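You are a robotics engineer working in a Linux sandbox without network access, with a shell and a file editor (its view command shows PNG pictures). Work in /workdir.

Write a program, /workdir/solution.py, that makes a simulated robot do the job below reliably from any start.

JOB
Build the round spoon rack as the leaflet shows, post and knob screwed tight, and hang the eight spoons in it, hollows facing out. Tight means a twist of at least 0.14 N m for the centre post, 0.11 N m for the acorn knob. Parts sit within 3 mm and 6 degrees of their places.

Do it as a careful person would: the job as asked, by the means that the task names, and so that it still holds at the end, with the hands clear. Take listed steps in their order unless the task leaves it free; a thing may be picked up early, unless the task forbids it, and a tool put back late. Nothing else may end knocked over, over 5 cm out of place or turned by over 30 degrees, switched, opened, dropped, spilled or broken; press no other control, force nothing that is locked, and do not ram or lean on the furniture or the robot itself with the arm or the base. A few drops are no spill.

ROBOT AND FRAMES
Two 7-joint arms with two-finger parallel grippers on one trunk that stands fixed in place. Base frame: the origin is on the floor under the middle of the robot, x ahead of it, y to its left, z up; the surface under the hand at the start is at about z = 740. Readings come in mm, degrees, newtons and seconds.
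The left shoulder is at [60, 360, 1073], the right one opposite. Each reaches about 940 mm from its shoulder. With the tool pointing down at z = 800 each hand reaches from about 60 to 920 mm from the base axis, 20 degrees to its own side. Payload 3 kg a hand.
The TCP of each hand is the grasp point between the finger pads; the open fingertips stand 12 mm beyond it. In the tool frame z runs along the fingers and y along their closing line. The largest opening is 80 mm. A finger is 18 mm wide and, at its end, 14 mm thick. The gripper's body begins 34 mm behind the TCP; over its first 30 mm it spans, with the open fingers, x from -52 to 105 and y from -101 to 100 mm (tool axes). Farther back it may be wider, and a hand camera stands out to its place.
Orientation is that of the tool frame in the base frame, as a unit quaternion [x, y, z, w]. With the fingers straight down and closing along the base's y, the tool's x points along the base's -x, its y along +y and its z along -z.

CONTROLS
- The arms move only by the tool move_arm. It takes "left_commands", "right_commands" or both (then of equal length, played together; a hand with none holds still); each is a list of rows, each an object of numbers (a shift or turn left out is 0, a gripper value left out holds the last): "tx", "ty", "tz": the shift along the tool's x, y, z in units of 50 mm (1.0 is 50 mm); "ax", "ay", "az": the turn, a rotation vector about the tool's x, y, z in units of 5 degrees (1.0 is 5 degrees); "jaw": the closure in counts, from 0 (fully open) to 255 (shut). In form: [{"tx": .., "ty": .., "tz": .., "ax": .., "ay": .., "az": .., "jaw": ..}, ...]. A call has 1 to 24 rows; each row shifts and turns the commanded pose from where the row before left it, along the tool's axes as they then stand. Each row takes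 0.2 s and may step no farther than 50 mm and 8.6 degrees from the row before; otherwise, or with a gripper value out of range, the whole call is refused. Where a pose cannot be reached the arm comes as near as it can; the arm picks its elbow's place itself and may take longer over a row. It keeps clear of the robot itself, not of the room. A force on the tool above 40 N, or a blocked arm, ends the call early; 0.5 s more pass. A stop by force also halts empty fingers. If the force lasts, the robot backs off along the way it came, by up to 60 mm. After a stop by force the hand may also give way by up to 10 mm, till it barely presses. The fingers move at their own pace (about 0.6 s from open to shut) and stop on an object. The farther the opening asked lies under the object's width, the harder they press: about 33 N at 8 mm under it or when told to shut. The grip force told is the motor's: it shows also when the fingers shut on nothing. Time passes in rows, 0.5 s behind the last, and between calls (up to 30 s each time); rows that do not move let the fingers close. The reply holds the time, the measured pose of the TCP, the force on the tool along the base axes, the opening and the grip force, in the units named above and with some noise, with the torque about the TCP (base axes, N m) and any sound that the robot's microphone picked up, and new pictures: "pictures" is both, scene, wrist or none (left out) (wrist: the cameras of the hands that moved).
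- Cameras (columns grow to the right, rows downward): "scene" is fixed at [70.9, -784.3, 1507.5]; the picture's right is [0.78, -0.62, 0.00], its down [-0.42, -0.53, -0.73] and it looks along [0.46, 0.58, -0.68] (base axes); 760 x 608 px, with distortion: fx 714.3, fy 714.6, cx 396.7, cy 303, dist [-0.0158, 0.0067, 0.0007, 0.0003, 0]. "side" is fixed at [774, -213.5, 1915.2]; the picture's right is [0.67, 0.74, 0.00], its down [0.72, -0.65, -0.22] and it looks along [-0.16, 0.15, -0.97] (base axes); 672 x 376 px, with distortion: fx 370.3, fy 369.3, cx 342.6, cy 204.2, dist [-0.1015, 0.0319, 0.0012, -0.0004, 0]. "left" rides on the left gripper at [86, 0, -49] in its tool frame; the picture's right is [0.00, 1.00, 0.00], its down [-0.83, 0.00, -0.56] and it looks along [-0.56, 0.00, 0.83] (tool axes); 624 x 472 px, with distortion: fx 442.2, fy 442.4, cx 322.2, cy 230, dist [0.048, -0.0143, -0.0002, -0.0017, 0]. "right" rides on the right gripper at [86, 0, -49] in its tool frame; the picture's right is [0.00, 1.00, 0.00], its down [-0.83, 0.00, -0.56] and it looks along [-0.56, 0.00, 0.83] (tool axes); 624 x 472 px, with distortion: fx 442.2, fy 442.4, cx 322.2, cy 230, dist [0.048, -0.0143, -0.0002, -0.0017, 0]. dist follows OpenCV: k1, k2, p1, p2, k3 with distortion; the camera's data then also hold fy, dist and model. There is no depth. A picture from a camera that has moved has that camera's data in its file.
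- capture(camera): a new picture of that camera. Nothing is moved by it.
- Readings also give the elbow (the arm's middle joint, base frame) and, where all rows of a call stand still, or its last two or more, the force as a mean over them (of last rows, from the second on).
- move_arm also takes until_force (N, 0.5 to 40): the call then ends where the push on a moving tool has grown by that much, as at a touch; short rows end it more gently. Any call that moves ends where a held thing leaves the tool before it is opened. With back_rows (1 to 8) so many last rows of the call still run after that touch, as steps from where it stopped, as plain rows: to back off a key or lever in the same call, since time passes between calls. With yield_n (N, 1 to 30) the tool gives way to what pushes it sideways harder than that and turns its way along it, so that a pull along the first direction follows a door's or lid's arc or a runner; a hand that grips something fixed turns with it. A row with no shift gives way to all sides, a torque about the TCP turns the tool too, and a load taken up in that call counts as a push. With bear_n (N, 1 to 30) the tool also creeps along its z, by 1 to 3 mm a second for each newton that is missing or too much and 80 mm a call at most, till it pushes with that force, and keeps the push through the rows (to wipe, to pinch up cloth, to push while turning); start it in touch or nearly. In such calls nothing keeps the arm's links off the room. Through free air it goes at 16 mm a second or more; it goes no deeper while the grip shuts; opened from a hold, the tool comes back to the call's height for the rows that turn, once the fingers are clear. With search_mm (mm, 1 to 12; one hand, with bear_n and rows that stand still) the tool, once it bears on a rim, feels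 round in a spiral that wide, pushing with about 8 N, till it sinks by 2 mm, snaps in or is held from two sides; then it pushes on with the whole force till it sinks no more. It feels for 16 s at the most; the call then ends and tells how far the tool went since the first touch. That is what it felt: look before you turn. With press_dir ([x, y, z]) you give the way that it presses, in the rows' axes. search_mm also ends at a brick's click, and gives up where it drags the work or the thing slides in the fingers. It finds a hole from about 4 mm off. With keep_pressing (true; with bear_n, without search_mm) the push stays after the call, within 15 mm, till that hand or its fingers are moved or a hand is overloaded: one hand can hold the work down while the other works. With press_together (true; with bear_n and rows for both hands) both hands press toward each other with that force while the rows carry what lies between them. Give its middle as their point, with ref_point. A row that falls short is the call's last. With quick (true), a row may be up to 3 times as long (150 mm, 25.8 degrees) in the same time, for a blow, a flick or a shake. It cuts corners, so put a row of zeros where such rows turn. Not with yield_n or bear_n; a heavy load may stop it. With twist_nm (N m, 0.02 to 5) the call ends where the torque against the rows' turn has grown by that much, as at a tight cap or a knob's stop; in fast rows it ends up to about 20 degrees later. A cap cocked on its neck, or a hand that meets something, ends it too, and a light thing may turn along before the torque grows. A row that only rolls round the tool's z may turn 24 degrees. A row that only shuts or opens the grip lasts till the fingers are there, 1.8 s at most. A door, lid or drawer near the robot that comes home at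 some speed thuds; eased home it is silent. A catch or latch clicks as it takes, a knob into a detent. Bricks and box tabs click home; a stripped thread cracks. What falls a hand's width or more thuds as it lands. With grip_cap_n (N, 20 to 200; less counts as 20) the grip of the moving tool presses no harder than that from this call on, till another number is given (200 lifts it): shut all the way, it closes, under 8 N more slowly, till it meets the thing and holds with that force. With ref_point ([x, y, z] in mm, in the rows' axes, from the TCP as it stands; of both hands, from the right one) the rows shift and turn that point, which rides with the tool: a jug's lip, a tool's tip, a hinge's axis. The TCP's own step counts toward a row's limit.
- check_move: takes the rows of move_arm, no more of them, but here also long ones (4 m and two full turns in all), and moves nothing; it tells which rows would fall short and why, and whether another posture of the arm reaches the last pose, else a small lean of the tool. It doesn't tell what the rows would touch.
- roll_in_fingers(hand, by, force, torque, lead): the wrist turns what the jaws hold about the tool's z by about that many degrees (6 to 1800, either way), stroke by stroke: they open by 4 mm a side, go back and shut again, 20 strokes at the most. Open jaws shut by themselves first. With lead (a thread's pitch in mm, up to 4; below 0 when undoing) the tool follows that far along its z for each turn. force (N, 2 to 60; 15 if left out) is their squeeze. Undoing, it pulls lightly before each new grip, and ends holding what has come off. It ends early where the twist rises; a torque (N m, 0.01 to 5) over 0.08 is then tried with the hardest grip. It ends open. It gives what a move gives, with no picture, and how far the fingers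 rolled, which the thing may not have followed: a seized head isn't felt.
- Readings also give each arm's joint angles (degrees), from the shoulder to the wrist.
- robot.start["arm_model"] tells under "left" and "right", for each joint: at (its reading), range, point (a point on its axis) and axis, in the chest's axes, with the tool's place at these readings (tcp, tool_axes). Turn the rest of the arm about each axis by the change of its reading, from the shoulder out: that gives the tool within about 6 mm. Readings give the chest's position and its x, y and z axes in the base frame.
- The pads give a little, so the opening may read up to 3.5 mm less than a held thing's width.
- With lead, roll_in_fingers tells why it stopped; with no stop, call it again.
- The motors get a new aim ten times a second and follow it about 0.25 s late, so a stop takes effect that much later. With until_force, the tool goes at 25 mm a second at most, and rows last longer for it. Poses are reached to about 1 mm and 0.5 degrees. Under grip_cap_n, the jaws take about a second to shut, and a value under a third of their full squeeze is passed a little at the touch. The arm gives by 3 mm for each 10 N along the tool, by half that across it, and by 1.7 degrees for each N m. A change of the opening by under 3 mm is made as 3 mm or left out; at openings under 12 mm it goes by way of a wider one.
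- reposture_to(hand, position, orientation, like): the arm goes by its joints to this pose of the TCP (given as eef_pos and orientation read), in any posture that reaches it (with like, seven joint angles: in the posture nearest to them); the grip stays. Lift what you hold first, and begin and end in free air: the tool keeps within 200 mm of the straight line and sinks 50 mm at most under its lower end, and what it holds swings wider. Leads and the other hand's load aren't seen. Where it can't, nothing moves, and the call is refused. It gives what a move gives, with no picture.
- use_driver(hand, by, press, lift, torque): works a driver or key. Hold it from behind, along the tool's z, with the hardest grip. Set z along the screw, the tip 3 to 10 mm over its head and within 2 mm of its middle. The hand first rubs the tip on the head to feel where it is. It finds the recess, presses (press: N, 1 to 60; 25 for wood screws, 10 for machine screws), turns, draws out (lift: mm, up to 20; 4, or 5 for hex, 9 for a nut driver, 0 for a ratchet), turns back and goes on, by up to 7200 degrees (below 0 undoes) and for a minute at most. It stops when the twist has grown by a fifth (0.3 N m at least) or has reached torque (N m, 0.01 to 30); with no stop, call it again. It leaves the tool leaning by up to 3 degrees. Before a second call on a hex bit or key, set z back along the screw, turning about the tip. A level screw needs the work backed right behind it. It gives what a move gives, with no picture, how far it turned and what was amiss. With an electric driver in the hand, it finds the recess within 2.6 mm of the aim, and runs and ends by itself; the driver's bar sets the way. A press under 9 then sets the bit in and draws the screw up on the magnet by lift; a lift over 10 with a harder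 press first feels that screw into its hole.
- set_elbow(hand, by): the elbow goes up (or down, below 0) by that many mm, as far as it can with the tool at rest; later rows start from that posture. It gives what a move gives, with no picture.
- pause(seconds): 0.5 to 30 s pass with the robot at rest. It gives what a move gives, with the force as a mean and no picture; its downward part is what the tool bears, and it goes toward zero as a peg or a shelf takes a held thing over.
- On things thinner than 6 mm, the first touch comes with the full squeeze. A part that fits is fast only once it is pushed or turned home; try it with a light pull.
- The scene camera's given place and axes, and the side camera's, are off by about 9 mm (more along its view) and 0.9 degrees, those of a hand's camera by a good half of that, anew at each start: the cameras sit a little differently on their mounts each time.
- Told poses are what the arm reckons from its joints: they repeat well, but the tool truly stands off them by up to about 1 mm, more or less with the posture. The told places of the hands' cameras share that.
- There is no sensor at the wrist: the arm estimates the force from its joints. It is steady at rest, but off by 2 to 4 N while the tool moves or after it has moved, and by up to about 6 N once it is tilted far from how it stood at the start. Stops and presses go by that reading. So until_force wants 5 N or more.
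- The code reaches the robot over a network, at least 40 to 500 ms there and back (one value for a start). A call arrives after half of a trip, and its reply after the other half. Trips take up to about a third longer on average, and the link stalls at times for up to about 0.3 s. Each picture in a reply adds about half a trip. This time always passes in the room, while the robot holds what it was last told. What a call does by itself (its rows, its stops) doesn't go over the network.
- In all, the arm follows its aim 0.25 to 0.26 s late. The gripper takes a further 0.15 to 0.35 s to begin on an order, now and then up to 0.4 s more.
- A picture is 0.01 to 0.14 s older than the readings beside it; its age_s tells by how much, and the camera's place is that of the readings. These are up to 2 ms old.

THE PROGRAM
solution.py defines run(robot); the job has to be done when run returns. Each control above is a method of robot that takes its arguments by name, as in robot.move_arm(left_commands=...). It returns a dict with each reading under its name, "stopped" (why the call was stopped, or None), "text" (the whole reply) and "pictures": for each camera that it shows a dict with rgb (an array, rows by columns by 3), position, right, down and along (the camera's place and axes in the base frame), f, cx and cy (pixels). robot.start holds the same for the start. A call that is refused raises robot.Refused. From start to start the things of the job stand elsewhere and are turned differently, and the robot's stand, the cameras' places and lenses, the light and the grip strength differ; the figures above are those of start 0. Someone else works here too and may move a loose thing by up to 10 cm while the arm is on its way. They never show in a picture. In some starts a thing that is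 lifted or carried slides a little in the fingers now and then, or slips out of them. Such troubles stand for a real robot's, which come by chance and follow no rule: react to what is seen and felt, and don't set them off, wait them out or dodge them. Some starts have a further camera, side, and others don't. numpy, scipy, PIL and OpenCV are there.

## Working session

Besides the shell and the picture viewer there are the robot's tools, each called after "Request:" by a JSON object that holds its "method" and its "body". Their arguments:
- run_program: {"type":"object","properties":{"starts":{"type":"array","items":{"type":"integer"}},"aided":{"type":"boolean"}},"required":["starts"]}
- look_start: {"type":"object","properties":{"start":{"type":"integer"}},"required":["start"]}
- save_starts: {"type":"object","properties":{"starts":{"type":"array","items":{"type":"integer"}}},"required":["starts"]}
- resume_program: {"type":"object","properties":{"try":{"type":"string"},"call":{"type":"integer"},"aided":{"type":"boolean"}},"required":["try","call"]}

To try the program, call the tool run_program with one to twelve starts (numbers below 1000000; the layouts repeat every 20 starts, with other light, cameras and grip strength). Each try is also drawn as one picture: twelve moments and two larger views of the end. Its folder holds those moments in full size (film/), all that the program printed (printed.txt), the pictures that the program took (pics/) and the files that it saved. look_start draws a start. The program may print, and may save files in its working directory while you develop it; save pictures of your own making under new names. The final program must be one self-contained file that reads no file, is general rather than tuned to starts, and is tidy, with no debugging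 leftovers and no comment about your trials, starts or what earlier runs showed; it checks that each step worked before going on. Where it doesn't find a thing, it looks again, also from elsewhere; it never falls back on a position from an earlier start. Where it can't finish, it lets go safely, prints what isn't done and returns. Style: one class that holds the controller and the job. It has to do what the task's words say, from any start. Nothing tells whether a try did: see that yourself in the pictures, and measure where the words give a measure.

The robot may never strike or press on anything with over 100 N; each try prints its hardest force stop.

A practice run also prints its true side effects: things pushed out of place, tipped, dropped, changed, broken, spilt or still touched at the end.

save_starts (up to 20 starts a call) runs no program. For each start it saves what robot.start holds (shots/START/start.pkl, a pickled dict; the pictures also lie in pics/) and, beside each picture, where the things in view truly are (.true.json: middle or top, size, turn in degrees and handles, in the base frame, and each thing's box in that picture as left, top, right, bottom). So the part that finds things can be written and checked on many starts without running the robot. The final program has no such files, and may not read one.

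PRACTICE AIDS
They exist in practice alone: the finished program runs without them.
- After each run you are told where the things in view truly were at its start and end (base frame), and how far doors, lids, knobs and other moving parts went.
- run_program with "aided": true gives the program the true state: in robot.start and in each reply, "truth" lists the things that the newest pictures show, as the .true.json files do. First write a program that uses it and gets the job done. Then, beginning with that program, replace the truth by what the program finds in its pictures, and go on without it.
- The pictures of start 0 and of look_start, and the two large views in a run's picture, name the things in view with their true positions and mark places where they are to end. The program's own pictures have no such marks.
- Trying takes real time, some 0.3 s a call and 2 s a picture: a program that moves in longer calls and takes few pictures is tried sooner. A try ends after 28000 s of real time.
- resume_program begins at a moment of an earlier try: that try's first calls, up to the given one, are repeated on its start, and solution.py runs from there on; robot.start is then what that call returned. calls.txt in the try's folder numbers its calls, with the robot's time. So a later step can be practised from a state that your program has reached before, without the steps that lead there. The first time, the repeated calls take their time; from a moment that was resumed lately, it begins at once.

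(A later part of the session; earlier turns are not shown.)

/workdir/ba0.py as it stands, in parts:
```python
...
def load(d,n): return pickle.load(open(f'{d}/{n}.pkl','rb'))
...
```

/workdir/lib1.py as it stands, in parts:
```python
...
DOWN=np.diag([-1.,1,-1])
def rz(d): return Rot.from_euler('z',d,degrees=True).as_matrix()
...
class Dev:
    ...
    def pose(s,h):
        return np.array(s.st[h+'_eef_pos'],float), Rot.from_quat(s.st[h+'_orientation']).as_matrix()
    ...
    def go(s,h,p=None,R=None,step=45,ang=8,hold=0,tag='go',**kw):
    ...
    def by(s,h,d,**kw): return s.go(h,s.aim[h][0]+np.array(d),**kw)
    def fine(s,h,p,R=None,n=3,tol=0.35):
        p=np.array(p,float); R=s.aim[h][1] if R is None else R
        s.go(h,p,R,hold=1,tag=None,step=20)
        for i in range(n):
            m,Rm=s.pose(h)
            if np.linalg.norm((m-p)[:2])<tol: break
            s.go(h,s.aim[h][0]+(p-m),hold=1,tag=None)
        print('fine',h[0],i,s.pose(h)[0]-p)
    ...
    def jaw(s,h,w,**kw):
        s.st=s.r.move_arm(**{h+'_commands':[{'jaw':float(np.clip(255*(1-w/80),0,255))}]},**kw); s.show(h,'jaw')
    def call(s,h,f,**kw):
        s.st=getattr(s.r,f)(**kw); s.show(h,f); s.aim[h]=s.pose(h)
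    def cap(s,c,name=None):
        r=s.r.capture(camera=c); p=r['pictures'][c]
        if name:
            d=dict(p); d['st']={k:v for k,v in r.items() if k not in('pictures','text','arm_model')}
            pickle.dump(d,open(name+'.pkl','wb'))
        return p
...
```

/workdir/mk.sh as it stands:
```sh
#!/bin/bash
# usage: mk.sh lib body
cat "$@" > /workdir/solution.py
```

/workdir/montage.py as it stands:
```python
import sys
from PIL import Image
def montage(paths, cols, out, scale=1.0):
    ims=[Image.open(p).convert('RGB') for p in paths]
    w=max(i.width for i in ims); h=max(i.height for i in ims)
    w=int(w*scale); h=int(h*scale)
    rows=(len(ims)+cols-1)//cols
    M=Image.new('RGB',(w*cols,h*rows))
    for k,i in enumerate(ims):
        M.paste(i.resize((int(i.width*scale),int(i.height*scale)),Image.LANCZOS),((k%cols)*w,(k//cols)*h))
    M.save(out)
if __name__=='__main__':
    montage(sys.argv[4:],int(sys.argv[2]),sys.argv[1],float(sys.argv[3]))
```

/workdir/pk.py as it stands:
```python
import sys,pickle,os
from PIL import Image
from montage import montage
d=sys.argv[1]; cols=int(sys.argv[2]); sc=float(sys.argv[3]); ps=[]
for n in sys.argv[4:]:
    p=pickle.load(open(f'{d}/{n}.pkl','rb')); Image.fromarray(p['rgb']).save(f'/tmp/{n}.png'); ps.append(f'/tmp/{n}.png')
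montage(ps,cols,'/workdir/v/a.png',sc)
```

Request:
{"method": "resume_program", "body": {"try": "runs/004_start0", "call": 31}}

```text
start 0: the program ran to its end; ended at 101 s after 49 calls; force stops 1, the hardest at 59 N; side effects: rack post is still touched; picture: runs/005_start0/film.png
truly, at the start (base frame, mm): spoon rack foot middle [692.0, -95.0, 819.0], turned 74.0 degrees; large spoon wheel middle [703.0, -312.0, 753.0], turned -96.0 degrees; small crown wheel middle [563.0, -565.0, 751.0], turned 16.0 degrees; boxwood spindle middle [498.0, -210.0, 784.0], turned -99.0 degrees; boxwood spindle middle [491.0, -252.0, 784.0], turned -99.0 degrees; boxwood spindle middle [484.0, -293.0, 784.0], turned -99.0 degrees; boxwood spindle middle [478.0, -335.0, 784.0], turned -99.0 degrees; boxwood spindle middle [541.0, -218.0, 784.0], turned -99.0 degrees; boxwood spindle middle [535.0, -259.0, 784.0], turned -99.0 degrees; boxwood spindle middle [528.0, -300.0, 784.0], turned -99.0 degrees; boxwood spindle middle [521.0, -342.0, 784.0], turned -99.0 degrees; boxwood spoon middle [529.0, 280.0, 756.0], turned -81.0 degrees; boxwood spoon middle [538.0, 223.0, 756.0], turned -81.0 degrees; boxwood spoon middle [547.0, 165.0, 756.0], turned -81.0 degrees; boxwood spoon middle [555.0, 108.0, 756.0], turned -81.0 degrees; boxwood spoon middle [853.0, 296.0, 756.0], turned -127.0 degrees
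truly, at the end (base frame, mm): spoon rack foot middle [699.0, -113.0, 819.0], turned 77.0 degrees; large spoon wheel middle [700.0, -113.0, 878.0], turned -53.0 degrees; small crown wheel middle [563.0, -565.0, 751.0], turned 16.0 degrees; boxwood spindle middle [498.0, -210.0, 784.0], turned -99.0 degrees; boxwood spindle middle [491.0, -252.0, 784.0], turned -99.0 degrees; boxwood spindle middle [484.0, -293.0, 784.0], turned -99.0 degrees; boxwood spindle middle [478.0, -335.0, 784.0], turned -99.0 degrees; boxwood spindle middle [541.0, -218.0, 784.0], turned -99.0 degrees; boxwood spindle middle [535.0, -259.0, 784.0], turned -99.0 degrees; boxwood spindle middle [528.0, -300.0, 784.0], turned -99.0 degrees; boxwood spindle middle [521.0, -342.0, 784.0], turned -99.0 degrees; boxwood spoon middle [529.0, 280.0, 756.0], turned -81.0 degrees; boxwood spoon middle [538.0, 223.0, 756.0], turned -81.0 degrees; boxwood spoon middle [547.0, 165.0, 756.0], turned -81.0 degrees; boxwood spoon middle [555.0, 108.0, 756.0], turned -81.0 degrees; boxwood spoon middle [853.0, 296.0, 756.0], turned -127.0 degrees
changed by as much as was asked; the commanded pose now lies on the row's line, as far along as the tool got
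jaw r [555.6 -75.  753.4] e [0.  0.1 0. ] 0.0 F [0.1, 1.9, 1.4] T [-0.03, -0.03, 0.06] w 45.0 0.1 q [ 11  38  17 119 -24  26 -33] t 51.2
jaw r [ 704.4 -311.2  898.8] e [ 1.4  0.4 -1.2] 0.5 F [-2.7, 2.2, -0.3] T [-0.03, -0.33, -0.02] w 54.9 0.1 q [ -5  29  11 105  -7  47   8] t 58.2
fine r 2 [ 0.6 -0.1 -0.3]
jaw r [ 703.5 -311.9  766.6] e [ 0.9  0.2 -0.6] 0.5 F [-2.3, 1.3, -1.0] T [0.46, -0.25, 0.21] w 35.5 32.8 q [ -4  44   9 103 -10  35  10] t 65.5
go r [ 704.  -312.   949.4] e [ 1.  -0.4 -0.6] 0.6 F [-1.8, 3.0, -2.9] T [-0.15, -0.24, -0.08] w 35.5 33.4 q [ -6  25  12 103  -6  53   8] t 67.4
go r [693.1 -95.  949.1] e [ 1.1  0.  -0.9] 0.4 F [-1.4, 1.4, -1.8] T [0.06, -0.09, 0.11] w 35.5 32.6 q [10 32 15 92 -9 57 28] t 69.0
fine r 2 [-0.3 -0.1  0.3]
go r [692.  -94.8 891.7] e [0.  0.2 6.7] 0.5 F [0.5, 2.6, -2.5] T [-0.08, -0.01, 0.1] w 35.5 32.6 q [ 11  36  14  94 -10  51  28] t 75.2 stopped in row 10 (right hand): the force on the tool changed by as much as was asked; the commanded pose now lies on the row's line, as far along as the tool got
jaw r [692.2 -94.7 891.8] e [0.2 0.1 0.1] 0.1 F [0.2, 2.1, 0.1] T [0.06, -0.03, 0.09] w 54.6 0.1 q [ 11  36  14  94 -10  51  28] t 76.6
go r [692.7 -94.9 991.1] e [ 0.7 -0.1 -0.6] 0.2 F [0.0, 2.0, -0.5] T [-0.16, -0.04, -0.07] w 54.6 0.1 q [11 29 15 90 -8 62 27] t 77.9
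jaw r [566.7  30.2 823.4] e [0.6 1.1 3.3] 1.8 F [-3.2, 2.1, 0.5] T [-0.25, -0.41, 0.15] w 0.0 26.1 q [ 18  37  21 109 -27  35 -24] t 84.0 stops so far: 1, the hardest at 59 N
jaw r [566.7  30.2 823.4] e [0.6 1.1 3.3] 1.8 F [-3.5, 2.1, 0.7] T [-0.25, -0.44, 0.13] w 40.0 0.0 q [ 18  37  21 109 -27  35 -24] t 85.2 stops so far: 1, the hardest at 59 N
go r [566.7  30.4 823.5] e [0.6 1.3 3.4] 1.9 F [-2.1, 3.3, 1.1] T [-0.21, -0.23, 0.12] w 40.0 0.1 q [ 30  36   7 106  -4  39  50] t 88.2 stops so far: 1, the hardest at 59 N
jaw r [566.7  30.4 823.5] e [0.6 1.3 3.4] 1.7 F [-2.2, 3.4, 1.0] T [-0.2, -0.22, 0.12] w 5.9 32.9 q [ 30  36   8 106  -4  39  50] t 89.5 stops so far: 1, the hardest at 59 N
fine r 2 [0.  1.  2.9]
go r [692.9 -94.  948.8] e [ 0.9  1.  18.8] 1.4 F [-2.3, 4.5, 5.2] T [-0.11, -0.19, 0.43] w 7.4 33.1 q [  6  32  19  93 -11  56 -71] t 100.7 stops so far: 1, the hardest at 59 N stopped in row 3 (right hand): the force on the tool changed by as much as was asked; the commanded pose now lies on the row's line, as far along as the tool got
```

```bash
cd /workdir; cat > e4.py <<'E'
def run(robot):
    d=Dev(robot); L,R='left','right'
    d.go(R,[560.3,19.8,783],tag=None); d.jaw(R,0); d.by(R,[0,0,200],tag=None); d.go(R,[560,-300,983],DOWN,tag=None); d.go(R,[720,-600,950],tag=None);  d.go(R,[720,-600,795],tag=None)
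    d.go(R,[720,-600,775],until_force=5,step=4); d.jaw(R,45);  d.by(R,[0,0,200],tag=None)
    # wheel
    d.go(R,[703,-311.6,900],DOWN,tag=None); d.jaw(R,55); d.go(R,[703,-311.6,790],tag=None); d.fine(R,[703,-311.6,766]); d.jaw(R,0); d.cap(R,'b1')
    d.go(R,[703,-311.6,950],tag=None); d.go(R,[692,-95,950],tag=None); d.fine(R,[692,-95,930]); d.cap(R,'b2')
    d.go(R,[692,-95,885],until_force=6,step=5); d.cap(R,'b3'); d.jaw(R,55); d.by(R,[0,0,100],tag=None); d.cap(R,'b4')
    # post
    d.go(R,[720,-600,990],rz(60)@DOWN,tag=None); d.go(R,[720,-600,783],tag=None); d.jaw(R,0); d.jaw(R,40); d.go(R,None,rz(-30)@DOWN); d.jaw(R,0); d.cap(R,'b5')
    d.go(R,[720,-600,990],tag=None); d.go(R,[692,-95,990],rz(100)@DOWN,tag=None); d.fine(R,[692,-95,946]); d.cap(R,'b6')
    d.go(R,[692,-95,930],until_force=5,step=2); d.cap(R,'b7'); d.cap('scene','b8')
E
./mk.sh lib1.py e4.py
```

```text
(no output)
```

Request:
{"method": "resume_program", "body": {"try": "runs/004_start0", "call": 31}}

```text
start 0: the program ran to its end; ended at 97 s after 44 calls; force stops 0; side effects: rack post is still touched; picture: runs/006_start0/film.png
truly, at the start (base frame, mm): spoon rack foot middle [692.0, -95.0, 819.0], turned 74.0 degrees; large spoon wheel middle [703.0, -312.0, 753.0], turned -96.0 degrees; small crown wheel middle [563.0, -565.0, 751.0], turned 16.0 degrees; boxwood spindle middle [498.0, -210.0, 784.0], turned -99.0 degrees; boxwood spindle middle [491.0, -252.0, 784.0], turned -99.0 degrees; boxwood spindle middle [484.0, -293.0, 784.0], turned -99.0 degrees; boxwood spindle middle [478.0, -335.0, 784.0], turned -99.0 degrees; boxwood spindle middle [541.0, -218.0, 784.0], turned -99.0 degrees; boxwood spindle middle [535.0, -259.0, 784.0], turned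 -99.0 degrees; boxwood spindle middle [528.0, -300.0, 784.0], turned -99.0 degrees; boxwood spindle middle [521.0, -342.0, 784.0], turned -99.0 degrees; boxwood spoon middle [529.0, 280.0, 756.0], turned -81.0 degrees; boxwood spoon middle [538.0, 223.0, 756.0], turned -81.0 degrees; boxwood spoon middle [547.0, 165.0, 756.0], turned -81.0 degrees; boxwood spoon middle [555.0, 108.0, 756.0], turned -81.0 degrees; boxwood spoon middle [853.0, 296.0, 756.0], turned -127.0 degrees
truly, at the end (base frame, mm): spoon rack foot middle [691.0, -95.0, 819.0], turned 73.0 degrees; large spoon wheel middle [692.0, -95.0, 878.0], turned -96.0 degrees; small crown wheel middle [563.0, -565.0, 751.0], turned 16.0 degrees; boxwood spindle middle [498.0, -210.0, 784.0], turned -99.0 degrees; boxwood spindle middle [491.0, -252.0, 784.0], turned -99.0 degrees; boxwood spindle middle [484.0, -293.0, 784.0], turned -99.0 degrees; boxwood spindle middle [478.0, -335.0, 784.0], turned -99.0 degrees; boxwood spindle middle [541.0, -218.0, 784.0], turned -99.0 degrees; boxwood spindle middle [535.0, -259.0, 784.0], turned -99.0 degrees; boxwood spindle middle [528.0, -300.0, 784.0], turned -99.0 degrees; boxwood spindle middle [521.0, -342.0, 784.0], turned -99.0 degrees; boxwood spoon middle [529.0, 280.0, 756.0], turned -81.0 degrees; boxwood spoon middle [538.0, 223.0, 756.0], turned -81.0 degrees; boxwood spoon middle [547.0, 165.0, 756.0], turned -81.0 degrees; boxwood spoon middle [555.0, 108.0, 756.0], turned -81.0 degrees; boxwood spoon middle [853.0, 296.0, 756.0], turned -127.0 degrees
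jaw r [559.9  19.5 782.7] e [-0.4 -0.3 -0.3] 0.2 F [-2.0, 0.6, 1.4] T [0.21, -0.19, 0.04] w 25.8 33.3 q [ 24  40  14 108 -16  34 -32] t 37.3
go r [ 721.4 -600.1  782.4] e [ 1.4 -0.1  7.4] 0.1 F [-2.2, 2.0, 1.1] T [-0.05, -0.35, 0.05] w 25.8 32.6 q [-16  50  -5  88   6  43 -23] t 48.4 stopped in row 5 (right hand): the force on the tool changed by as much as was asked; the commanded pose now lies on the row's line, as far along as the tool got
jaw r [ 720.5 -599.6  782.5] e [-0.9  0.5  0.1] 0.0 F [-1.7, 1.3, 0.2] T [0.05, -0.31, 0.1] w 44.8 0.2 q [-16  50  -5  88   6  43 -23] t 49.6
jaw r [ 701.5 -311.4  900. ] e [-1.5  0.2  0. ] 0.4 F [-2.1, 1.4, 0.7] T [0.12, -0.17, 0.01] w 54.7 0.3 q [  5  28   0 106   0  46   4] t 54.5
fine r 1 [ 0.1 -0.1 -0.1]
jaw r [ 703.  -311.8  765.9] e [-2.1  0.1 -0.5] 0.4 F [-3.7, 2.0, 1.5] T [0.08, -0.34, 0.08] w 35.5 33.2 q [  5  43   0 103   0  34   4] t 59.5
fine r 2 [ 0.  -0.2  0. ]
go r [691.3 -94.8 910.5] e [-0.7  0.2 25.5] 0.4 F [-1.3, 3.7, -1.6] T [-0.17, -0.2, 0.11] w 35.5 33.3 q [19 34  4 94 -3 52 24] t 68.2 stopped in row 6 (right hand): the force on the tool changed by as much as was asked; the commanded pose now lies on the row's line, as far along as the tool got
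jaw r [691.4 -94.8 910.9] e [0.1 0.  0.4] 0.0 F [-1.7, 2.9, 0.5] T [-0.08, -0.18, 0.13] w 54.6 0.1 q [19 34  4 94 -3 52 24] t 69.7
jaw r [ 720.3 -601.3  785.2] e [ 0.3 -1.3  2.2] 0.4 F [-2.3, 2.0, 1.0] T [0.0, -0.39, -0.02] w 25.8 33.4 q [-21  49   1  88  -1  42 -79] t 79.3
jaw r [ 720.3 -601.3  785.2] e [ 0.3 -1.3  2.2] 0.4 F [-2.2, 1.8, 1.1] T [0.04, -0.39, -0.01] w 39.8 0.1 q [-21  49   1  88  -1  42 -79] t 80.5
go r [ 720.2 -601.   784.6] e [ 0.2 -1.   1.6] 0.4 F [-1.2, 1.2, 1.0] T [-0.02, -0.06, 0.04] w 39.8 0.1 q [ -7  50 -15  88  17  44   1] t 83.5
jaw r [ 720.1 -600.9  785.3] e [ 0.1 -0.9  2.3] 0.4 F [-1.7, 1.4, 0.3] T [-0.07, -0.2, 0.06] w 25.9 33.1 q [ -7  50 -15  88  17  44   1] t 84.8
fine r 2 [-0.2  0.2  0.2]
go r [691.7 -94.1 945. ] e [-0.3  0.9 15. ] 0.4 F [-0.1, 0.3, -0.5] T [0.14, 0.0, 0.17] w 25.8 32.9 q [ 17  31   8  94  -5  56 -74] t 96.8 stopped in row 4 (right hand): the force on the tool changed by as much as was asked; the commanded pose now lies on the row's line, as far along as the tool got
```

```bash
cd /workdir; python3 pk.py runs/006_start0 4 0.6 b1 b2 b3 b4 b5 b6 b7 b8; tail -3 runs/006_start0/calls.txt
```

```text
73 96.8 s move_arm
74 97.0 s capture
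75 97.2 s capture
```

View /workdir/v/a.png

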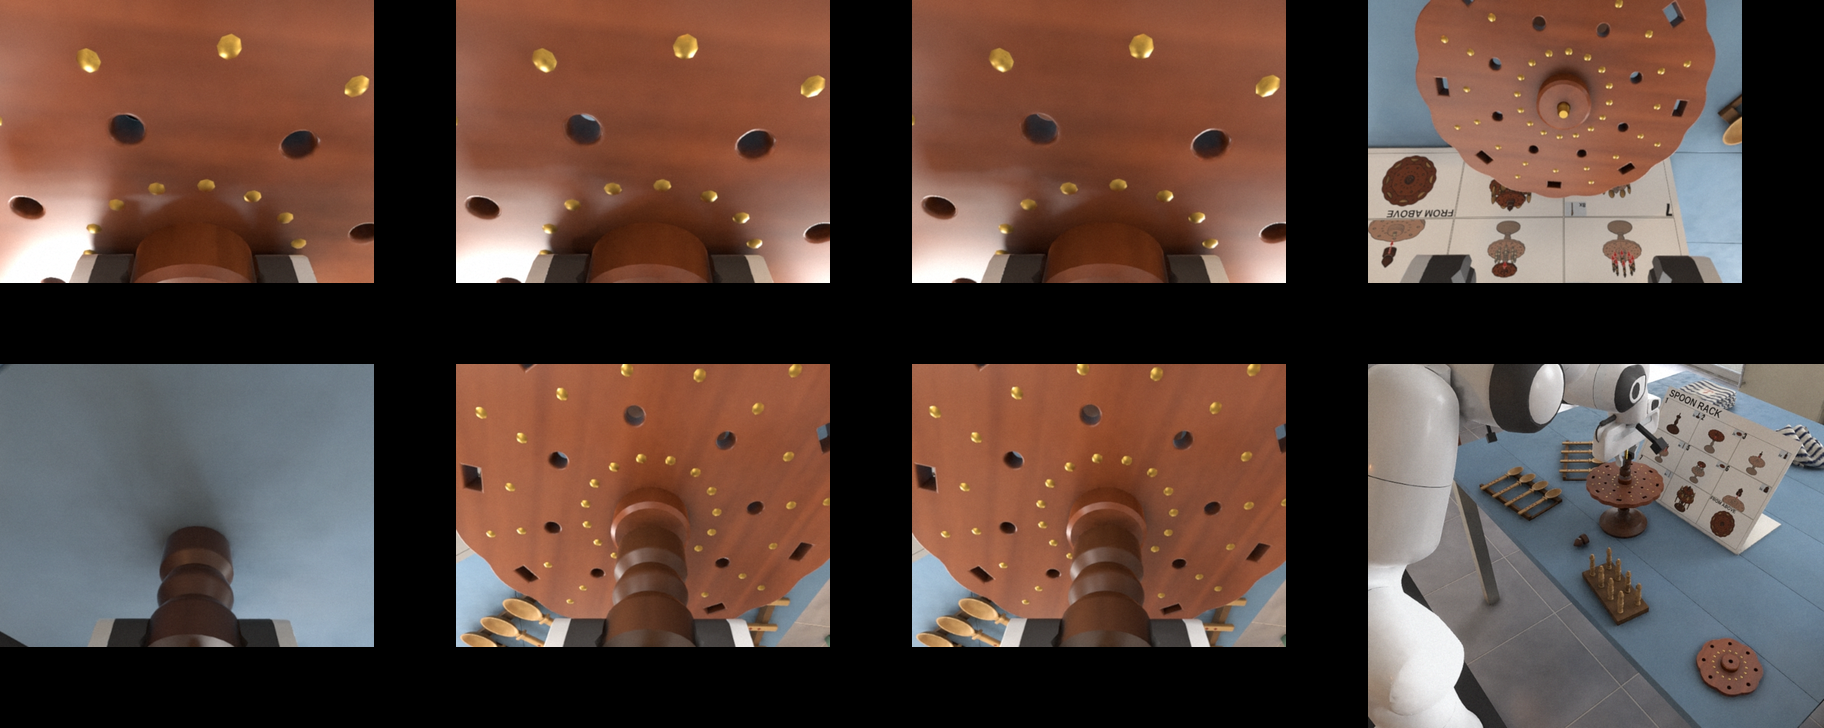

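```bash
cd /workdir; cat > e5.py <<'E'
def run(robot):
    d=Dev(robot); L,R='left','right'
    d.call(R,'move_arm',right_commands=[{}]*4,bear_n=6)
    for i in range(3):
        d.call(R,'move_arm',right_commands=[{'az':2.0}]*5,bear_n=6)
    d.cap(R,'c0')
    d.call(R,'roll_in_fingers',hand=R,by=360,lead=2,force=15)
    d.cap(R,'c1')
    d.call(R,'roll_in_fingers',hand=R,by=1800,lead=2,force=15,torque=0.2)
    d.cap(R,'c2')
    d.call(R,'pause',seconds=0.5)
E
./mk.sh lib1.py e5.py
```

```text
(no output)
```

Request:
{"method": "resume_program", "body": {"try": "runs/006_start0", "call": 75}}

```text
start 0: the program ran to its end; ended at 196 s after 10 calls; force stops 0; side effects: none; picture: runs/007_start0/film.png
truly, at the start (base frame, mm): spoon rack foot middle [692.0, -95.0, 819.0], turned 74.0 degrees; large spoon wheel middle [703.0, -312.0, 753.0], turned -96.0 degrees; small crown wheel middle [563.0, -565.0, 751.0], turned 16.0 degrees; boxwood spindle middle [498.0, -210.0, 784.0], turned -99.0 degrees; boxwood spindle middle [491.0, -252.0, 784.0], turned -99.0 degrees; boxwood spindle middle [484.0, -293.0, 784.0], turned -99.0 degrees; boxwood spindle middle [478.0, -335.0, 784.0], turned -99.0 degrees; boxwood spindle middle [541.0, -218.0, 784.0], turned -99.0 degrees; boxwood spindle middle [535.0, -259.0, 784.0], turned -99.0 degrees; boxwood spindle middle [528.0, -300.0, 784.0], turned -99.0 degrees; boxwood spindle middle [521.0, -342.0, 784.0], turned -99.0 degrees; boxwood spoon middle [529.0, 280.0, 756.0], turned -81.0 degrees; boxwood spoon middle [538.0, 223.0, 756.0], turned -81.0 degrees; boxwood spoon middle [547.0, 165.0, 756.0], turned -81.0 degrees; boxwood spoon middle [555.0, 108.0, 756.0], turned -81.0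 degrees; boxwood spoon middle [853.0, 296.0, 756.0], turned -127.0 degrees
truly, at the end (base frame, mm): spoon rack foot middle [692.0, -95.0, 819.0], turned 55.0 degrees; large spoon wheel middle [692.0, -95.0, 878.0], turned -113.0 degrees; small crown wheel middle [563.0, -565.0, 751.0], turned 16.0 degrees; boxwood spindle middle [498.0, -210.0, 784.0], turned -99.0 degrees; boxwood spindle middle [491.0, -252.0, 784.0], turned -99.0 degrees; boxwood spindle middle [484.0, -293.0, 784.0], turned -99.0 degrees; boxwood spindle middle [478.0, -335.0, 784.0], turned -99.0 degrees; boxwood spindle middle [541.0, -218.0, 784.0], turned -99.0 degrees; boxwood spindle middle [535.0, -259.0, 784.0], turned -99.0 degrees; boxwood spindle middle [528.0, -300.0, 784.0], turned -99.0 degrees; boxwood spindle middle [521.0, -342.0, 784.0], turned -99.0 degrees; boxwood spoon middle [529.0, 280.0, 756.0], turned -81.0 degrees; boxwood spoon middle [538.0, 223.0, 756.0], turned -81.0 degrees; boxwood spoon middle [547.0, 165.0, 756.0], turned -81.0 degrees; boxwood spoon middle [555.0, 108.0, 756.0], turned -81.0 degrees; boxwood spoon middle [853.0, 296.0, 756.0], turned -127.0 degrees
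move_arm r [691.8 -94.4 945.1] e [ 0.  -0.1  0. ] 0.1 F [-1.9, -0.1, 5.0] T [0.06, 0.03, 0.18] w 25.8 32.7 q [ 17  31   8  94  -5  55 -74] t 98.7
move_arm r [691.4 -94.6 944.9] e [-0.4 -0.2 -0.2] 49.9 F [-3.0, 2.4, 5.3] T [-0.17, -0.18, 0.32] w 25.8 32.9 q [ 23  31   0  94   0  55 -27] t 100.3
move_arm r [691.7 -93.5 944.8] e [ 0.3  1.1 -0.1] 49.8 F [-1.7, 3.5, 4.0] T [-0.03, -0.14, -0.03] w 25.8 33.0 q [30 32 -8 93  5 56 20] t 102.0
move_arm r [692.1 -93.7 944.4] e [ 0.4 -0.2 -0.4] 49.9 F [-2.4, 5.0, 4.9] T [-0.13, -0.15, 0.08] w 25.8 33.2 q [ 36  32 -16  93  10  56  67] t 103.6
roll_in_fingers r [692.4 -94.2 942.4] e [ 0.3 -0.5 -2. ] 0.7 F [-1.5, 3.0, 1.4] T [-0.13, -0.13, 0.19] w 41.0 0.0 q [ 31  32 -10  93   7  56  69] t 131.3 fingers rolled: 360.0 strokes: 3
roll_in_fingers r [691.4 -94.9 935.8] e [-1.  -0.7 -6.6] 50.4 F [-1.3, 2.3, -0.4] T [-0.02, -0.21, 0.02] w 41.1 0.1 q [ 34  32 -14  94   9  55 118] t 194.2 fingers rolled: 950.0 strokes: 6
pause r [691.4 -94.9 935.8] e [0. 0. 0.] 0.0 F [-1.4, 2.5, 0.0] T [-0.03, -0.21, 0.01] w 41.1 0.1 q [ 34  32 -14  94   9  55 118] t 195.6
```

```bash
cd /workdir; cat runs/007_start0/calls.txt | tail -11; cat > e5.py <<'E'
def run(robot):
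    d=Dev(robot); L,R='left','right'
    d.call(R,'roll_in_fingers',hand=R,by=850,lead=2,force=15)
    print(d.st['text'].split('chest axes')[1], [k for k in d.st if not k.startswith(('left_','right_'))])
    d.go(R,None,rz(120)@d.aim[R][1]); d.jaw(R,0)
    d.call(R,'move_arm',right_commands=[{}]*4,bear_n=20,keep_pressing=True)
    R0=d.pose(R)[1]
    for i in range(34):
        r=d.st=robot.move_arm(right_commands=[{'az':1.0 if i<10 else 0.6},{},{}],bear_n=20,keep_pressing=True)
        a=Rot.from_matrix(R0.T@d.pose(R)[1]).as_rotvec(degrees=True)[2]
        print(i,round(a,1),r['right_eef_pos'][2],r['right_contact_force'],r['right_wrist_torque'][2],r['right_width'],r['stopped'] or '',r.get('sound',''),[l for l in r['text'].split('\n') if 'sound' in l or 'hear' in l] or '')
    d.cap(R,'c2')
E
./mk.sh lib1.py e5.py
```

```text
75 97.2 s capture
76 98.7 s move_arm
77 100.3 s move_arm
78 102.0 s move_arm
79 103.6 s move_arm
80 103.7 s capture
81 131.3 s roll_in_fingers
82 131.5 s capture
83 194.2 s roll_in_fingers
84 194.3 s capture
85 195.6 s pause
```

Request:
{"method": "resume_program", "body": {"try": "runs/007_start0", "call": 81}}

```text
start 0: the program ran to its end; ended at 242 s after 39 calls; force stops 0; side effects: rack post is still touched; picture: runs/008_start0/film.png
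truly, at the start (base frame, mm): spoon rack foot middle [692.0, -95.0, 819.0], turned 74.0 degrees; large spoon wheel middle [703.0, -312.0, 753.0], turned -96.0 degrees; small crown wheel middle [563.0, -565.0, 751.0], turned 16.0 degrees; boxwood spindle middle [498.0, -210.0, 784.0], turned -99.0 degrees; boxwood spindle middle [491.0, -252.0, 784.0], turned -99.0 degrees; boxwood spindle middle [484.0, -293.0, 784.0], turned -99.0 degrees; boxwood spindle middle [478.0, -335.0, 784.0], turned -99.0 degrees; boxwood spindle middle [541.0, -218.0, 784.0], turned -99.0 degrees; boxwood spindle middle [535.0, -259.0, 784.0], turned -99.0 degrees; boxwood spindle middle [528.0, -300.0, 784.0], turned -99.0 degrees; boxwood spindle middle [521.0, -342.0, 784.0], turned -99.0 degrees; boxwood spoon middle [529.0, 280.0, 756.0], turned -81.0 degrees; boxwood spoon middle [538.0, 223.0, 756.0], turned -81.0 degrees; boxwood spoon middle [547.0, 165.0, 756.0], turned -81.0 degrees; boxwood spoon middle [555.0, 108.0, 756.0], turned -81.0 degrees; boxwood spoon middle [853.0, 296.0, 756.0], turned -127.0 degrees
truly, at the end (base frame, mm): spoon rack foot middle [692.0, -95.0, 819.0], turned 67.0 degrees; large spoon wheel middle [692.0, -94.0, 878.0], turned -102.0 degrees; small crown wheel middle [563.0, -565.0, 751.0], turned 16.0 degrees; boxwood spindle middle [498.0, -210.0, 784.0], turned -99.0 degrees; boxwood spindle middle [491.0, -252.0, 784.0], turned -99.0 degrees; boxwood spindle middle [484.0, -293.0, 784.0], turned -99.0 degrees; boxwood spindle middle [478.0, -335.0, 784.0], turned -99.0 degrees; boxwood spindle middle [541.0, -218.0, 784.0], turned -99.0 degrees; boxwood spindle middle [535.0, -259.0, 784.0], turned -99.0 degrees; boxwood spindle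 middle [528.0, -300.0, 784.0], turned -99.0 degrees; boxwood spindle middle [521.0, -342.0, 784.0], turned -99.0 degrees; boxwood spoon middle [529.0, 280.0, 756.0], turned -81.0 degrees; boxwood spoon middle [538.0, 223.0, 756.0], turned -81.0 degrees; boxwood spoon middle [547.0, 165.0, 756.0], turned -81.0 degrees; boxwood spoon middle [555.0, 108.0, 756.0], turned -81.0 degrees; boxwood spoon middle [853.0, 296.0, 756.0], turned -127.0 degrees
roll_in_fingers r [691.9 -94.4 937.8] e [-0.5 -0.2 -4.5] 49.5 F [-2.3, 3.8, 0.1] T [-0.26, -0.31, 0.18] w 41.0 0.0 q [20 32  3 93 -1 56 24] t 193.1 fingers rolled: 850.0 strokes: 6
: [[1.0, 0.0, 0.0], [0.0, 1.0, 0.0], [0.0, 0.0, 1.0]]
fingers rolled: 850.0
strokes: 6 ['stopped', 'text', 'time', 'chest position', 'chest axes', 'fingers rolled', 'strokes', 'pictures']
go r [691.6 -95.1 937.7] e [-0.3 -0.7 -0.1] 0.3 F [-1.1, 1.2, 1.4] T [0.1, -0.31, 0.05] w 41.0 0.0 q [  4  34  22  93 -16  56 -86] t 196.8
jaw r [692.  -94.8 938.1] e [ 0.1 -0.4  0.3] 0.3 F [2.1, 3.4, 1.1] T [-0.03, -0.18, -0.02] w 25.8 33.1 q [  4  34  22  93 -16  56 -86] t 198.2
move_arm r [692.1 -94.7 938. ] e [ 0.2 -0.3  0.2] 0.6 F [-6.9, -1.3, 20.8] T [-0.1, -0.01, 0.06] w 25.8 33.2 q [  4  34  22  93 -16  56 -86] t 199.6
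0 5.2 937.8 [-8.5, -1.1, 19.6] 0.17 25.8   
1 10.1 937.5 [-6.2, -2.7, 18.5] 0.15 25.8   
2 15.1 937.4 [-7.7, -1.5, 20.4] 0.04 25.8   
3 20.0 937.2 [-6.2, -2.0, 20.3] 0.17 25.8   
4 24.9 936.9 [-8.6, -3.0, 18.8] 0.19 25.8   
5 29.9 936.7 [-6.9, -0.1, 19.9] 0.14 25.8   
6 35.1 936.6 [-5.7, 0.7, 20.0] 0.28 25.8   
7 40.0 936.5 [-7.2, -2.3, 20.3] 0.09 25.8   
8 44.8 936.4 [-6.3, 0.2, 22.1] 0.25 25.8   
9 50.1 936.3 [-8.3, -2.3, 18.2] 0.0 25.8   
10 53.1 936.1 [-5.1, -0.9, 19.1] 0.12 25.8   
11 55.9 936.1 [-6.0, -0.4, 21.6] 0.13 25.8   
12 59.0 936.0 [-4.8, -1.7, 20.3] 0.16 25.8   
13 62.1 936.0 [-5.4, 0.5, 18.9] 0.04 25.8   
14 64.8 935.9 [-6.6, 1.7, 20.0] 0.17 25.8   
15 68.0 935.8 [-3.8, 1.0, 19.6] 0.17 25.8   
16 70.8 935.8 [-6.6, -1.3, 20.3] 0.11 25.8   
17 74.0 935.8 [-6.2, -0.8, 18.9] 0.17 25.8   
18 77.0 935.9 [-4.6, 0.0, 19.5] 0.14 25.8   
19 79.8 935.9 [-6.5, -0.5, 21.0] 0.13 25.8   
20 82.8 935.8 [-5.8, -1.7, 20.2] 0.22 25.8   
21 85.8 935.7 [-5.0, -0.5, 20.5] 0.4 25.8   
22 88.6 935.5 [-6.0, 0.7, 19.7] 0.4 25.8   
23 91.5 934.9 [-6.4, 1.0, 19.6] 0.34 25.8   
24 94.8 934.3 [-6.3, 0.2, 16.9] 0.25 25.8   
25 97.8 933.9 [-7.0, -1.0, 20.0] 0.37 25.8   
26 100.7 933.9 [-5.3, 0.3, 21.4] 0.3 25.8   
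27 103.9 933.7 [-7.9, -0.4, 20.5] 0.35 25.8   
28 106.7 933.7 [-8.2, 1.6, 20.3] 0.44 25.8   
29 109.6 933.6 [-3.5, 0.1, 19.9] 0.28 25.8   
30 112.9 933.4 [-2.7, 1.2, 18.6] 0.15 25.4   
31 115.7 933.1 [-2.1, 1.3, 21.3] 0.4 25.4   
32 118.5 933.1 [0.9, -0.5, 20.1] 0.48 25.3   
33 121.0 933.2 [1.7, -2.6, 19.5] 0.66 25.4
```

```bash
cd /workdir; sed -n 81,110p runs/008_start0/calls.txt | tr '\n' ';'; cat > e5.py <<'E'
def run(robot):
    d=Dev(robot); L,R='left','right'
    d.jaw(R,42)
    P=np.array([692,-95,937.]); R0=rz(110)@DOWN
    for F in (0,1,5,10,14,0):
        d.aim[R]=d.pose(R); d.go(R,P,R0,tag=None); d.go(R,P,rz(-8)@R0,tag=None)
        d.cap(R,f'f{F}a')
        if F: d.st=robot.move_arm(right_commands=[{'jaw':255}])
        kw=dict(bear_n=F,keep_pressing=True) if F else {}
        d.st=robot.move_arm(right_commands=[{}]*3,**kw); z0=d.pose(R)[0][2]
        T=[];Fz=[]
        for i in range(16):
            r=d.st=robot.move_arm(right_commands=[{'az':0.4}],**kw)
            T.append(r['right_wrist_torque'][2]); Fz.append(r['right_contact_force'][2])
        print(F,T,'mean',np.mean(T[3:]).round(3),np.std(T[3:]).round(3),'Fz',np.mean(Fz).round(1),'dz',round(d.pose(R)[0][2]-z0,1),[l for l in r['text'].split('\n') if 'sound' in l])
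        d.st=robot.move_arm(right_commands=[{'jaw':120}])
E
./mk.sh lib1.py e5.py
```

```text
81 131.3 s roll_in_fingers;82 193.1 s roll_in_fingers;83 196.8 s move_arm;84 198.2 s move_arm;85 199.6 s move_arm;86 200.8 s move_arm;87 202.1 s move_arm;88 203.3 s move_arm;89 204.6 s move_arm;90 205.8 s move_arm;91 207.0 s move_arm;92 208.3 s move_arm;93 209.5 s move_arm;94 210.7 s move_arm;95 212.0 s move_arm;96 213.2 s move_arm;97 214.4 s move_arm;98 215.7 s move_arm;99 216.9 s move_arm;100 218.2 s move_arm;101 219.4 s move_arm;102 220.6 s move_arm;103 221.9 s move_arm;104 223.1 s move_arm;105 224.4 s move_arm;106 225.6 s move_arm;107 226.8 s move_arm;108 228.1 s move_arm;109 229.3 s move_arm;110 230.5 s move_arm;
```

Request:
{"method": "resume_program", "body": {"try": "runs/008_start0", "call": 107}}

```text
start 0: the program ran to its end; ended at 347 s after 131 calls; force stops 1, the hardest at 56 N; side effects: none; picture: runs/009_start0/film.png
truly, at the start (base frame, mm): spoon rack foot middle [692.0, -95.0, 819.0], turned 74.0 degrees; large spoon wheel middle [703.0, -312.0, 753.0], turned -96.0 degrees; small crown wheel middle [563.0, -565.0, 751.0], turned 16.0 degrees; boxwood spindle middle [498.0, -210.0, 784.0], turned -99.0 degrees; boxwood spindle middle [491.0, -252.0, 784.0], turned -99.0 degrees; boxwood spindle middle [484.0, -293.0, 784.0], turned -99.0 degrees; boxwood spindle middle [478.0, -335.0, 784.0], turned -99.0 degrees; boxwood spindle middle [541.0, -218.0, 784.0], turned -99.0 degrees; boxwood spindle middle [535.0, -259.0, 784.0], turned -99.0 degrees; boxwood spindle middle [528.0, -300.0, 784.0], turned -99.0 degrees; boxwood spindle middle [521.0, -342.0, 784.0], turned -99.0 degrees; boxwood spoon middle [529.0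, 280.0, 756.0], turned -81.0 degrees; boxwood spoon middle [538.0, 223.0, 756.0], turned -81.0 degrees; boxwood spoon middle [547.0, 165.0, 756.0], turned -81.0 degrees; boxwood spoon middle [555.0, 108.0, 756.0], turned -81.0 degrees; boxwood spoon middle [853.0, 296.0, 756.0], turned -127.0 degrees
truly, at the end (base frame, mm): spoon rack foot middle [693.0, -94.0, 819.0], turned 1.0 degrees; large spoon wheel middle [693.0, -95.0, 878.0], turned -167.0 degrees; small crown wheel middle [563.0, -565.0, 751.0], turned 16.0 degrees; boxwood spindle middle [498.0, -210.0, 784.0], turned -99.0 degrees; boxwood spindle middle [491.0, -252.0, 784.0], turned -99.0 degrees; boxwood spindle middle [484.0, -293.0, 784.0], turned -99.0 degrees; boxwood spindle middle [478.0, -335.0, 784.0], turned -99.0 degrees; boxwood spindle middle [541.0, -218.0, 784.0], turned -99.0 degrees; boxwood spindle middle [535.0, -259.0, 784.0], turned -99.0 degrees; boxwood spindle middle [528.0, -300.0, 784.0], turned -99.0 degrees; boxwood spindle middle [521.0, -342.0, 784.0], turned -99.0 degrees; boxwood spoon middle [529.0, 280.0, 756.0], turned -81.0 degrees; boxwood spoon middle [538.0, 223.0, 756.0], turned -81.0 degrees; boxwood spoon middle [547.0, 165.0, 756.0], turned -81.0 degrees; boxwood spoon middle [555.0, 108.0, 756.0], turned -81.0 degrees; boxwood spoon middle [853.0, 296.0, 756.0], turned -127.0 degrees
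jaw r [691.8 -94.5 929.3] e [-0.5 -0.2 -6.3] 0.1 F [0.8, 2.5, 0.9] T [-0.27, 0.1, 0.27] w 41.8 0.0 q [17 32  8 94 -7 54 -6] t 228.0 stops so far: 1, the hardest at 56 N stopped in row 1 (right hand): the force on the tool passed its limit at 56 N (the readings are from after the stop); the commanded pose is now the measured one
0 [0.2, 0.13, 0.21, 0.06, -0.05, 0.01, 0.1, 0.09, 0.05, 0.1, 0.08, -0.02, 0.02, 0.03, 0.11, 0.21] mean 0.061 0.064 Fz 0.3 dz 0.4 []
1 [0.26, 0.09, 0.19, 0.35, 0.28, 0.38, 0.44, 0.29, 0.31, 0.16, 0.13, 0.12, 0.2, -0.04, 0.12, 0.27] mean 0.232 0.126 Fz 1.4 dz -0.3 []
5 [0.08, 0.15, 0.31, 0.21, 0.41, 0.24, 0.13, 0.2, 0.28, 0.15, 0.24, 0.2, 0.12, 0.33, 0.29, 0.16] mean 0.228 0.08 Fz 4.8 dz -0.4 []
10 [0.52, 0.67, 0.53, 0.51, 0.43, 0.34, 0.37, 0.25, 0.47, 0.21, 0.47, 0.23, 0.26, 0.35, 0.24, 0.35] mean 0.345 0.098 Fz 9.5 dz -2.0 []
14 [0.26, 0.43, 0.25, 0.28, 0.29, 0.37, 0.24, 0.29, 0.37, 0.45, 0.6, 0.66, 0.56, 0.43, 0.68, 0.52] mean 0.442 0.145 Fz 13.6 dz -3.4 []
0 [0.01, 0.0, -0.03, -0.16, 0.09, 0.15, -0.05, 0.19, 0.1, -0.01, 0.07, -0.15, -0.04, 0.08, 0.04, 0.05] mean 0.028 0.102 Fz 0.8 dz -0.1 []
```

```bash
cd /workdir; python3 montage.py v/a.png 5 0.6 shots/{0,1,2,3,4,5,6,7,8,9,10,11,12,13,14,15,16,17,18,19}/pics/000_right.png; python3 - <<'E'
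import pickle
for s in range(20):
    d=pickle.load(open(f'/workdir/shots/{s}/start.pkl','rb')); p=d['pictures']['right']
    print(s,list(d['pictures']),d['left_eef_pos'],d['right_eef_pos'],p['rgb'].shape[:2],p['f'],p['dist'][:2],d['arm_model']['right']['point'][0],d['chest position'])
E
```

```text
0 ['scene', 'right', 'left', 'side'] [505.9, 217.4, 1021.2] [533.4, -312.6, 1100.9] (472, 624) 442.2 [ 0.048  -0.0143] [60.0, -360.0, 0.0] [-0.2, -0.0, 1072.9]
1 ['scene', 'right', 'left', 'side'] [636.5, 255.8, 1008.7] [630.2, -267.0, 1000.5] (472, 624) 442.2 [ 0.048  -0.0143] [60.0, -360.0, 0.0] [-0.1, -0.2, 1073.1]
2 ['scene', 'right', 'left', 'side'] [645.7, 255.0, 1071.0] [588.7, -227.9, 1031.5] (472, 624) 442.2 [ 0.048  -0.0143] [60.0, -360.0, 0.0] [-0.1, 0.0, 1073.1]
3 ['scene', 'right', 'left', 'side'] [583.7, 234.3, 1072.6] [520.3, -290.5, 1042.1] (472, 624) 442.2 [ 0.048  -0.0143] [60.0, -360.0, 0.0] [-0.1, 0.1, 1073.0]
4 ['scene', 'right', 'left', 'side'] [504.1, 182.6, 1015.6] [640.7, -275.9, 1101.7] (472, 624) 442.2 [ 0.048  -0.0143] [60.0, -360.0, 0.0] [-0.1, 0.1, 1072.8]
5 ['scene', 'right', 'left', 'side'] [524.8, 209.9, 1093.3] [633.3, -271.8, 1090.4] (472, 624) 442.2 [ 0.048  -0.0143] [60.0, -360.0, 0.0] [0.0, -0.2, 1073.0]
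6 ['scene', 'right', 'left', 'side'] [640.2, 236.1, 1024.5] [502.1, -309.6, 1028.9] (472, 624) 442.2 [ 0.048  -0.0143] [60.0, -360.0, 0.0] [-0.2, -0.1, 1073.0]
7 ['scene', 'right', 'left', 'side'] [484.3, 276.6, 1054.5] [537.1, -127.1, 1034.2] (472, 624) 442.2 [ 0.048  -0.0143] [60.0, -360.0, 0.0] [-0.0, 0.1, 1073.0]
8 ['scene', 'right', 'left', 'side'] [476.9, 202.3, 1010.8] [560.7, -256.0, 1072.6] (472, 624) 442.2 [ 0.048  -0.0143] [60.0, -360.0, 0.0] [0.0, 0.0, 1072.9]
9 ['scene', 'right', 'left', 'side'] [408.1, 43.9, 1104.7] [406.0, -333.5, 1063.1] (472, 624) 442.2 [ 0.048  -0.0143] [60.0, -360.0, 0.0] [-0.0, -0.0, 1072.9]
10 ['scene', 'right', 'left', 'side'] [510.7, 181.9, 1021.3] [492.0, -228.0, 1022.6] (472, 624) 442.2 [ 0.048  -0.0143] [60.0, -360.0, 0.0] [-0.1, 0.1, 1073.1]
11 ['scene', 'right', 'left', 'side'] [622.7, 249.2, 1075.4] [545.2, -171.5, 1044.4] (472, 624) 442.2 [ 0.048  -0.0143] [60.0, -360.0, 0.0] [0.0, 0.1, 1072.7]
12 ['scene', 'right', 'left', 'side'] [557.9, 250.6, 999.5] [648.2, -215.8, 1075.0] (472, 624) 442.2 [ 0.048  -0.0143] [60.0, -360.0, 0.0] [-0.1, 0.0, 1073.0]
13 ['scene', 'right', 'left', 'side'] [621.1, 269.0, 1038.9] [660.0, -207.1, 999.3] (472, 624) 442.2 [ 0.048  -0.0143] [60.0, -360.0, 0.0] [0.0, -0.1, 1073.1]
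14 ['scene', 'right', 'left', 'side'] [588.9, 147.9, 1105.1] [588.4, -340.0, 1047.5] (472, 624) 442.2 [ 0.048  -0.0143] [60.0, -360.0, 0.0] [-0.0, 0.1, 1073.0]
15 ['scene', 'right', 'left', 'side'] [611.3, 180.6, 1046.4] [512.3, -331.0, 1095.0] (472, 624) 442.2 [ 0.048  -0.0143] [60.0, -360.0, 0.0] [0.1, -0.0, 1073.0]
16 ['scene', 'right', 'left', 'side'] [663.5, 123.7, 1088.7] [459.2, -339.4, 1097.3] (472, 624) 442.2 [ 0.048  -0.0143] [60.0, -360.0, 0.0] [0.1, -0.0, 1072.9]
17 ['scene', 'right', 'left', 'side'] [569.7, 162.5, 1082.4] [494.6, -226.8, 1027.7] (472, 624) 442.2 [ 0.048  -0.0143] [60.0, -360.0, 0.0] [-0.1, 0.2, 1073.0]
18 ['scene', 'right', 'left', 'side'] [457.2, 269.9, 1091.7] [555.4, -146.8, 1099.9] (472, 624) 442.2 [ 0.048  -0.0143] [60.0, -360.0, 0.0] [-0.1, -0.0, 1073.0]
19 ['scene', 'right', 'left', 'side'] [559.8, 208.9, 1005.5] [609.2, -316.2, 1035.7] (472, 624) 442.2 [ 0.048  -0.0143] [60.0, -360.0, 0.0] [-0.0, -0.1, 1073.0]
```

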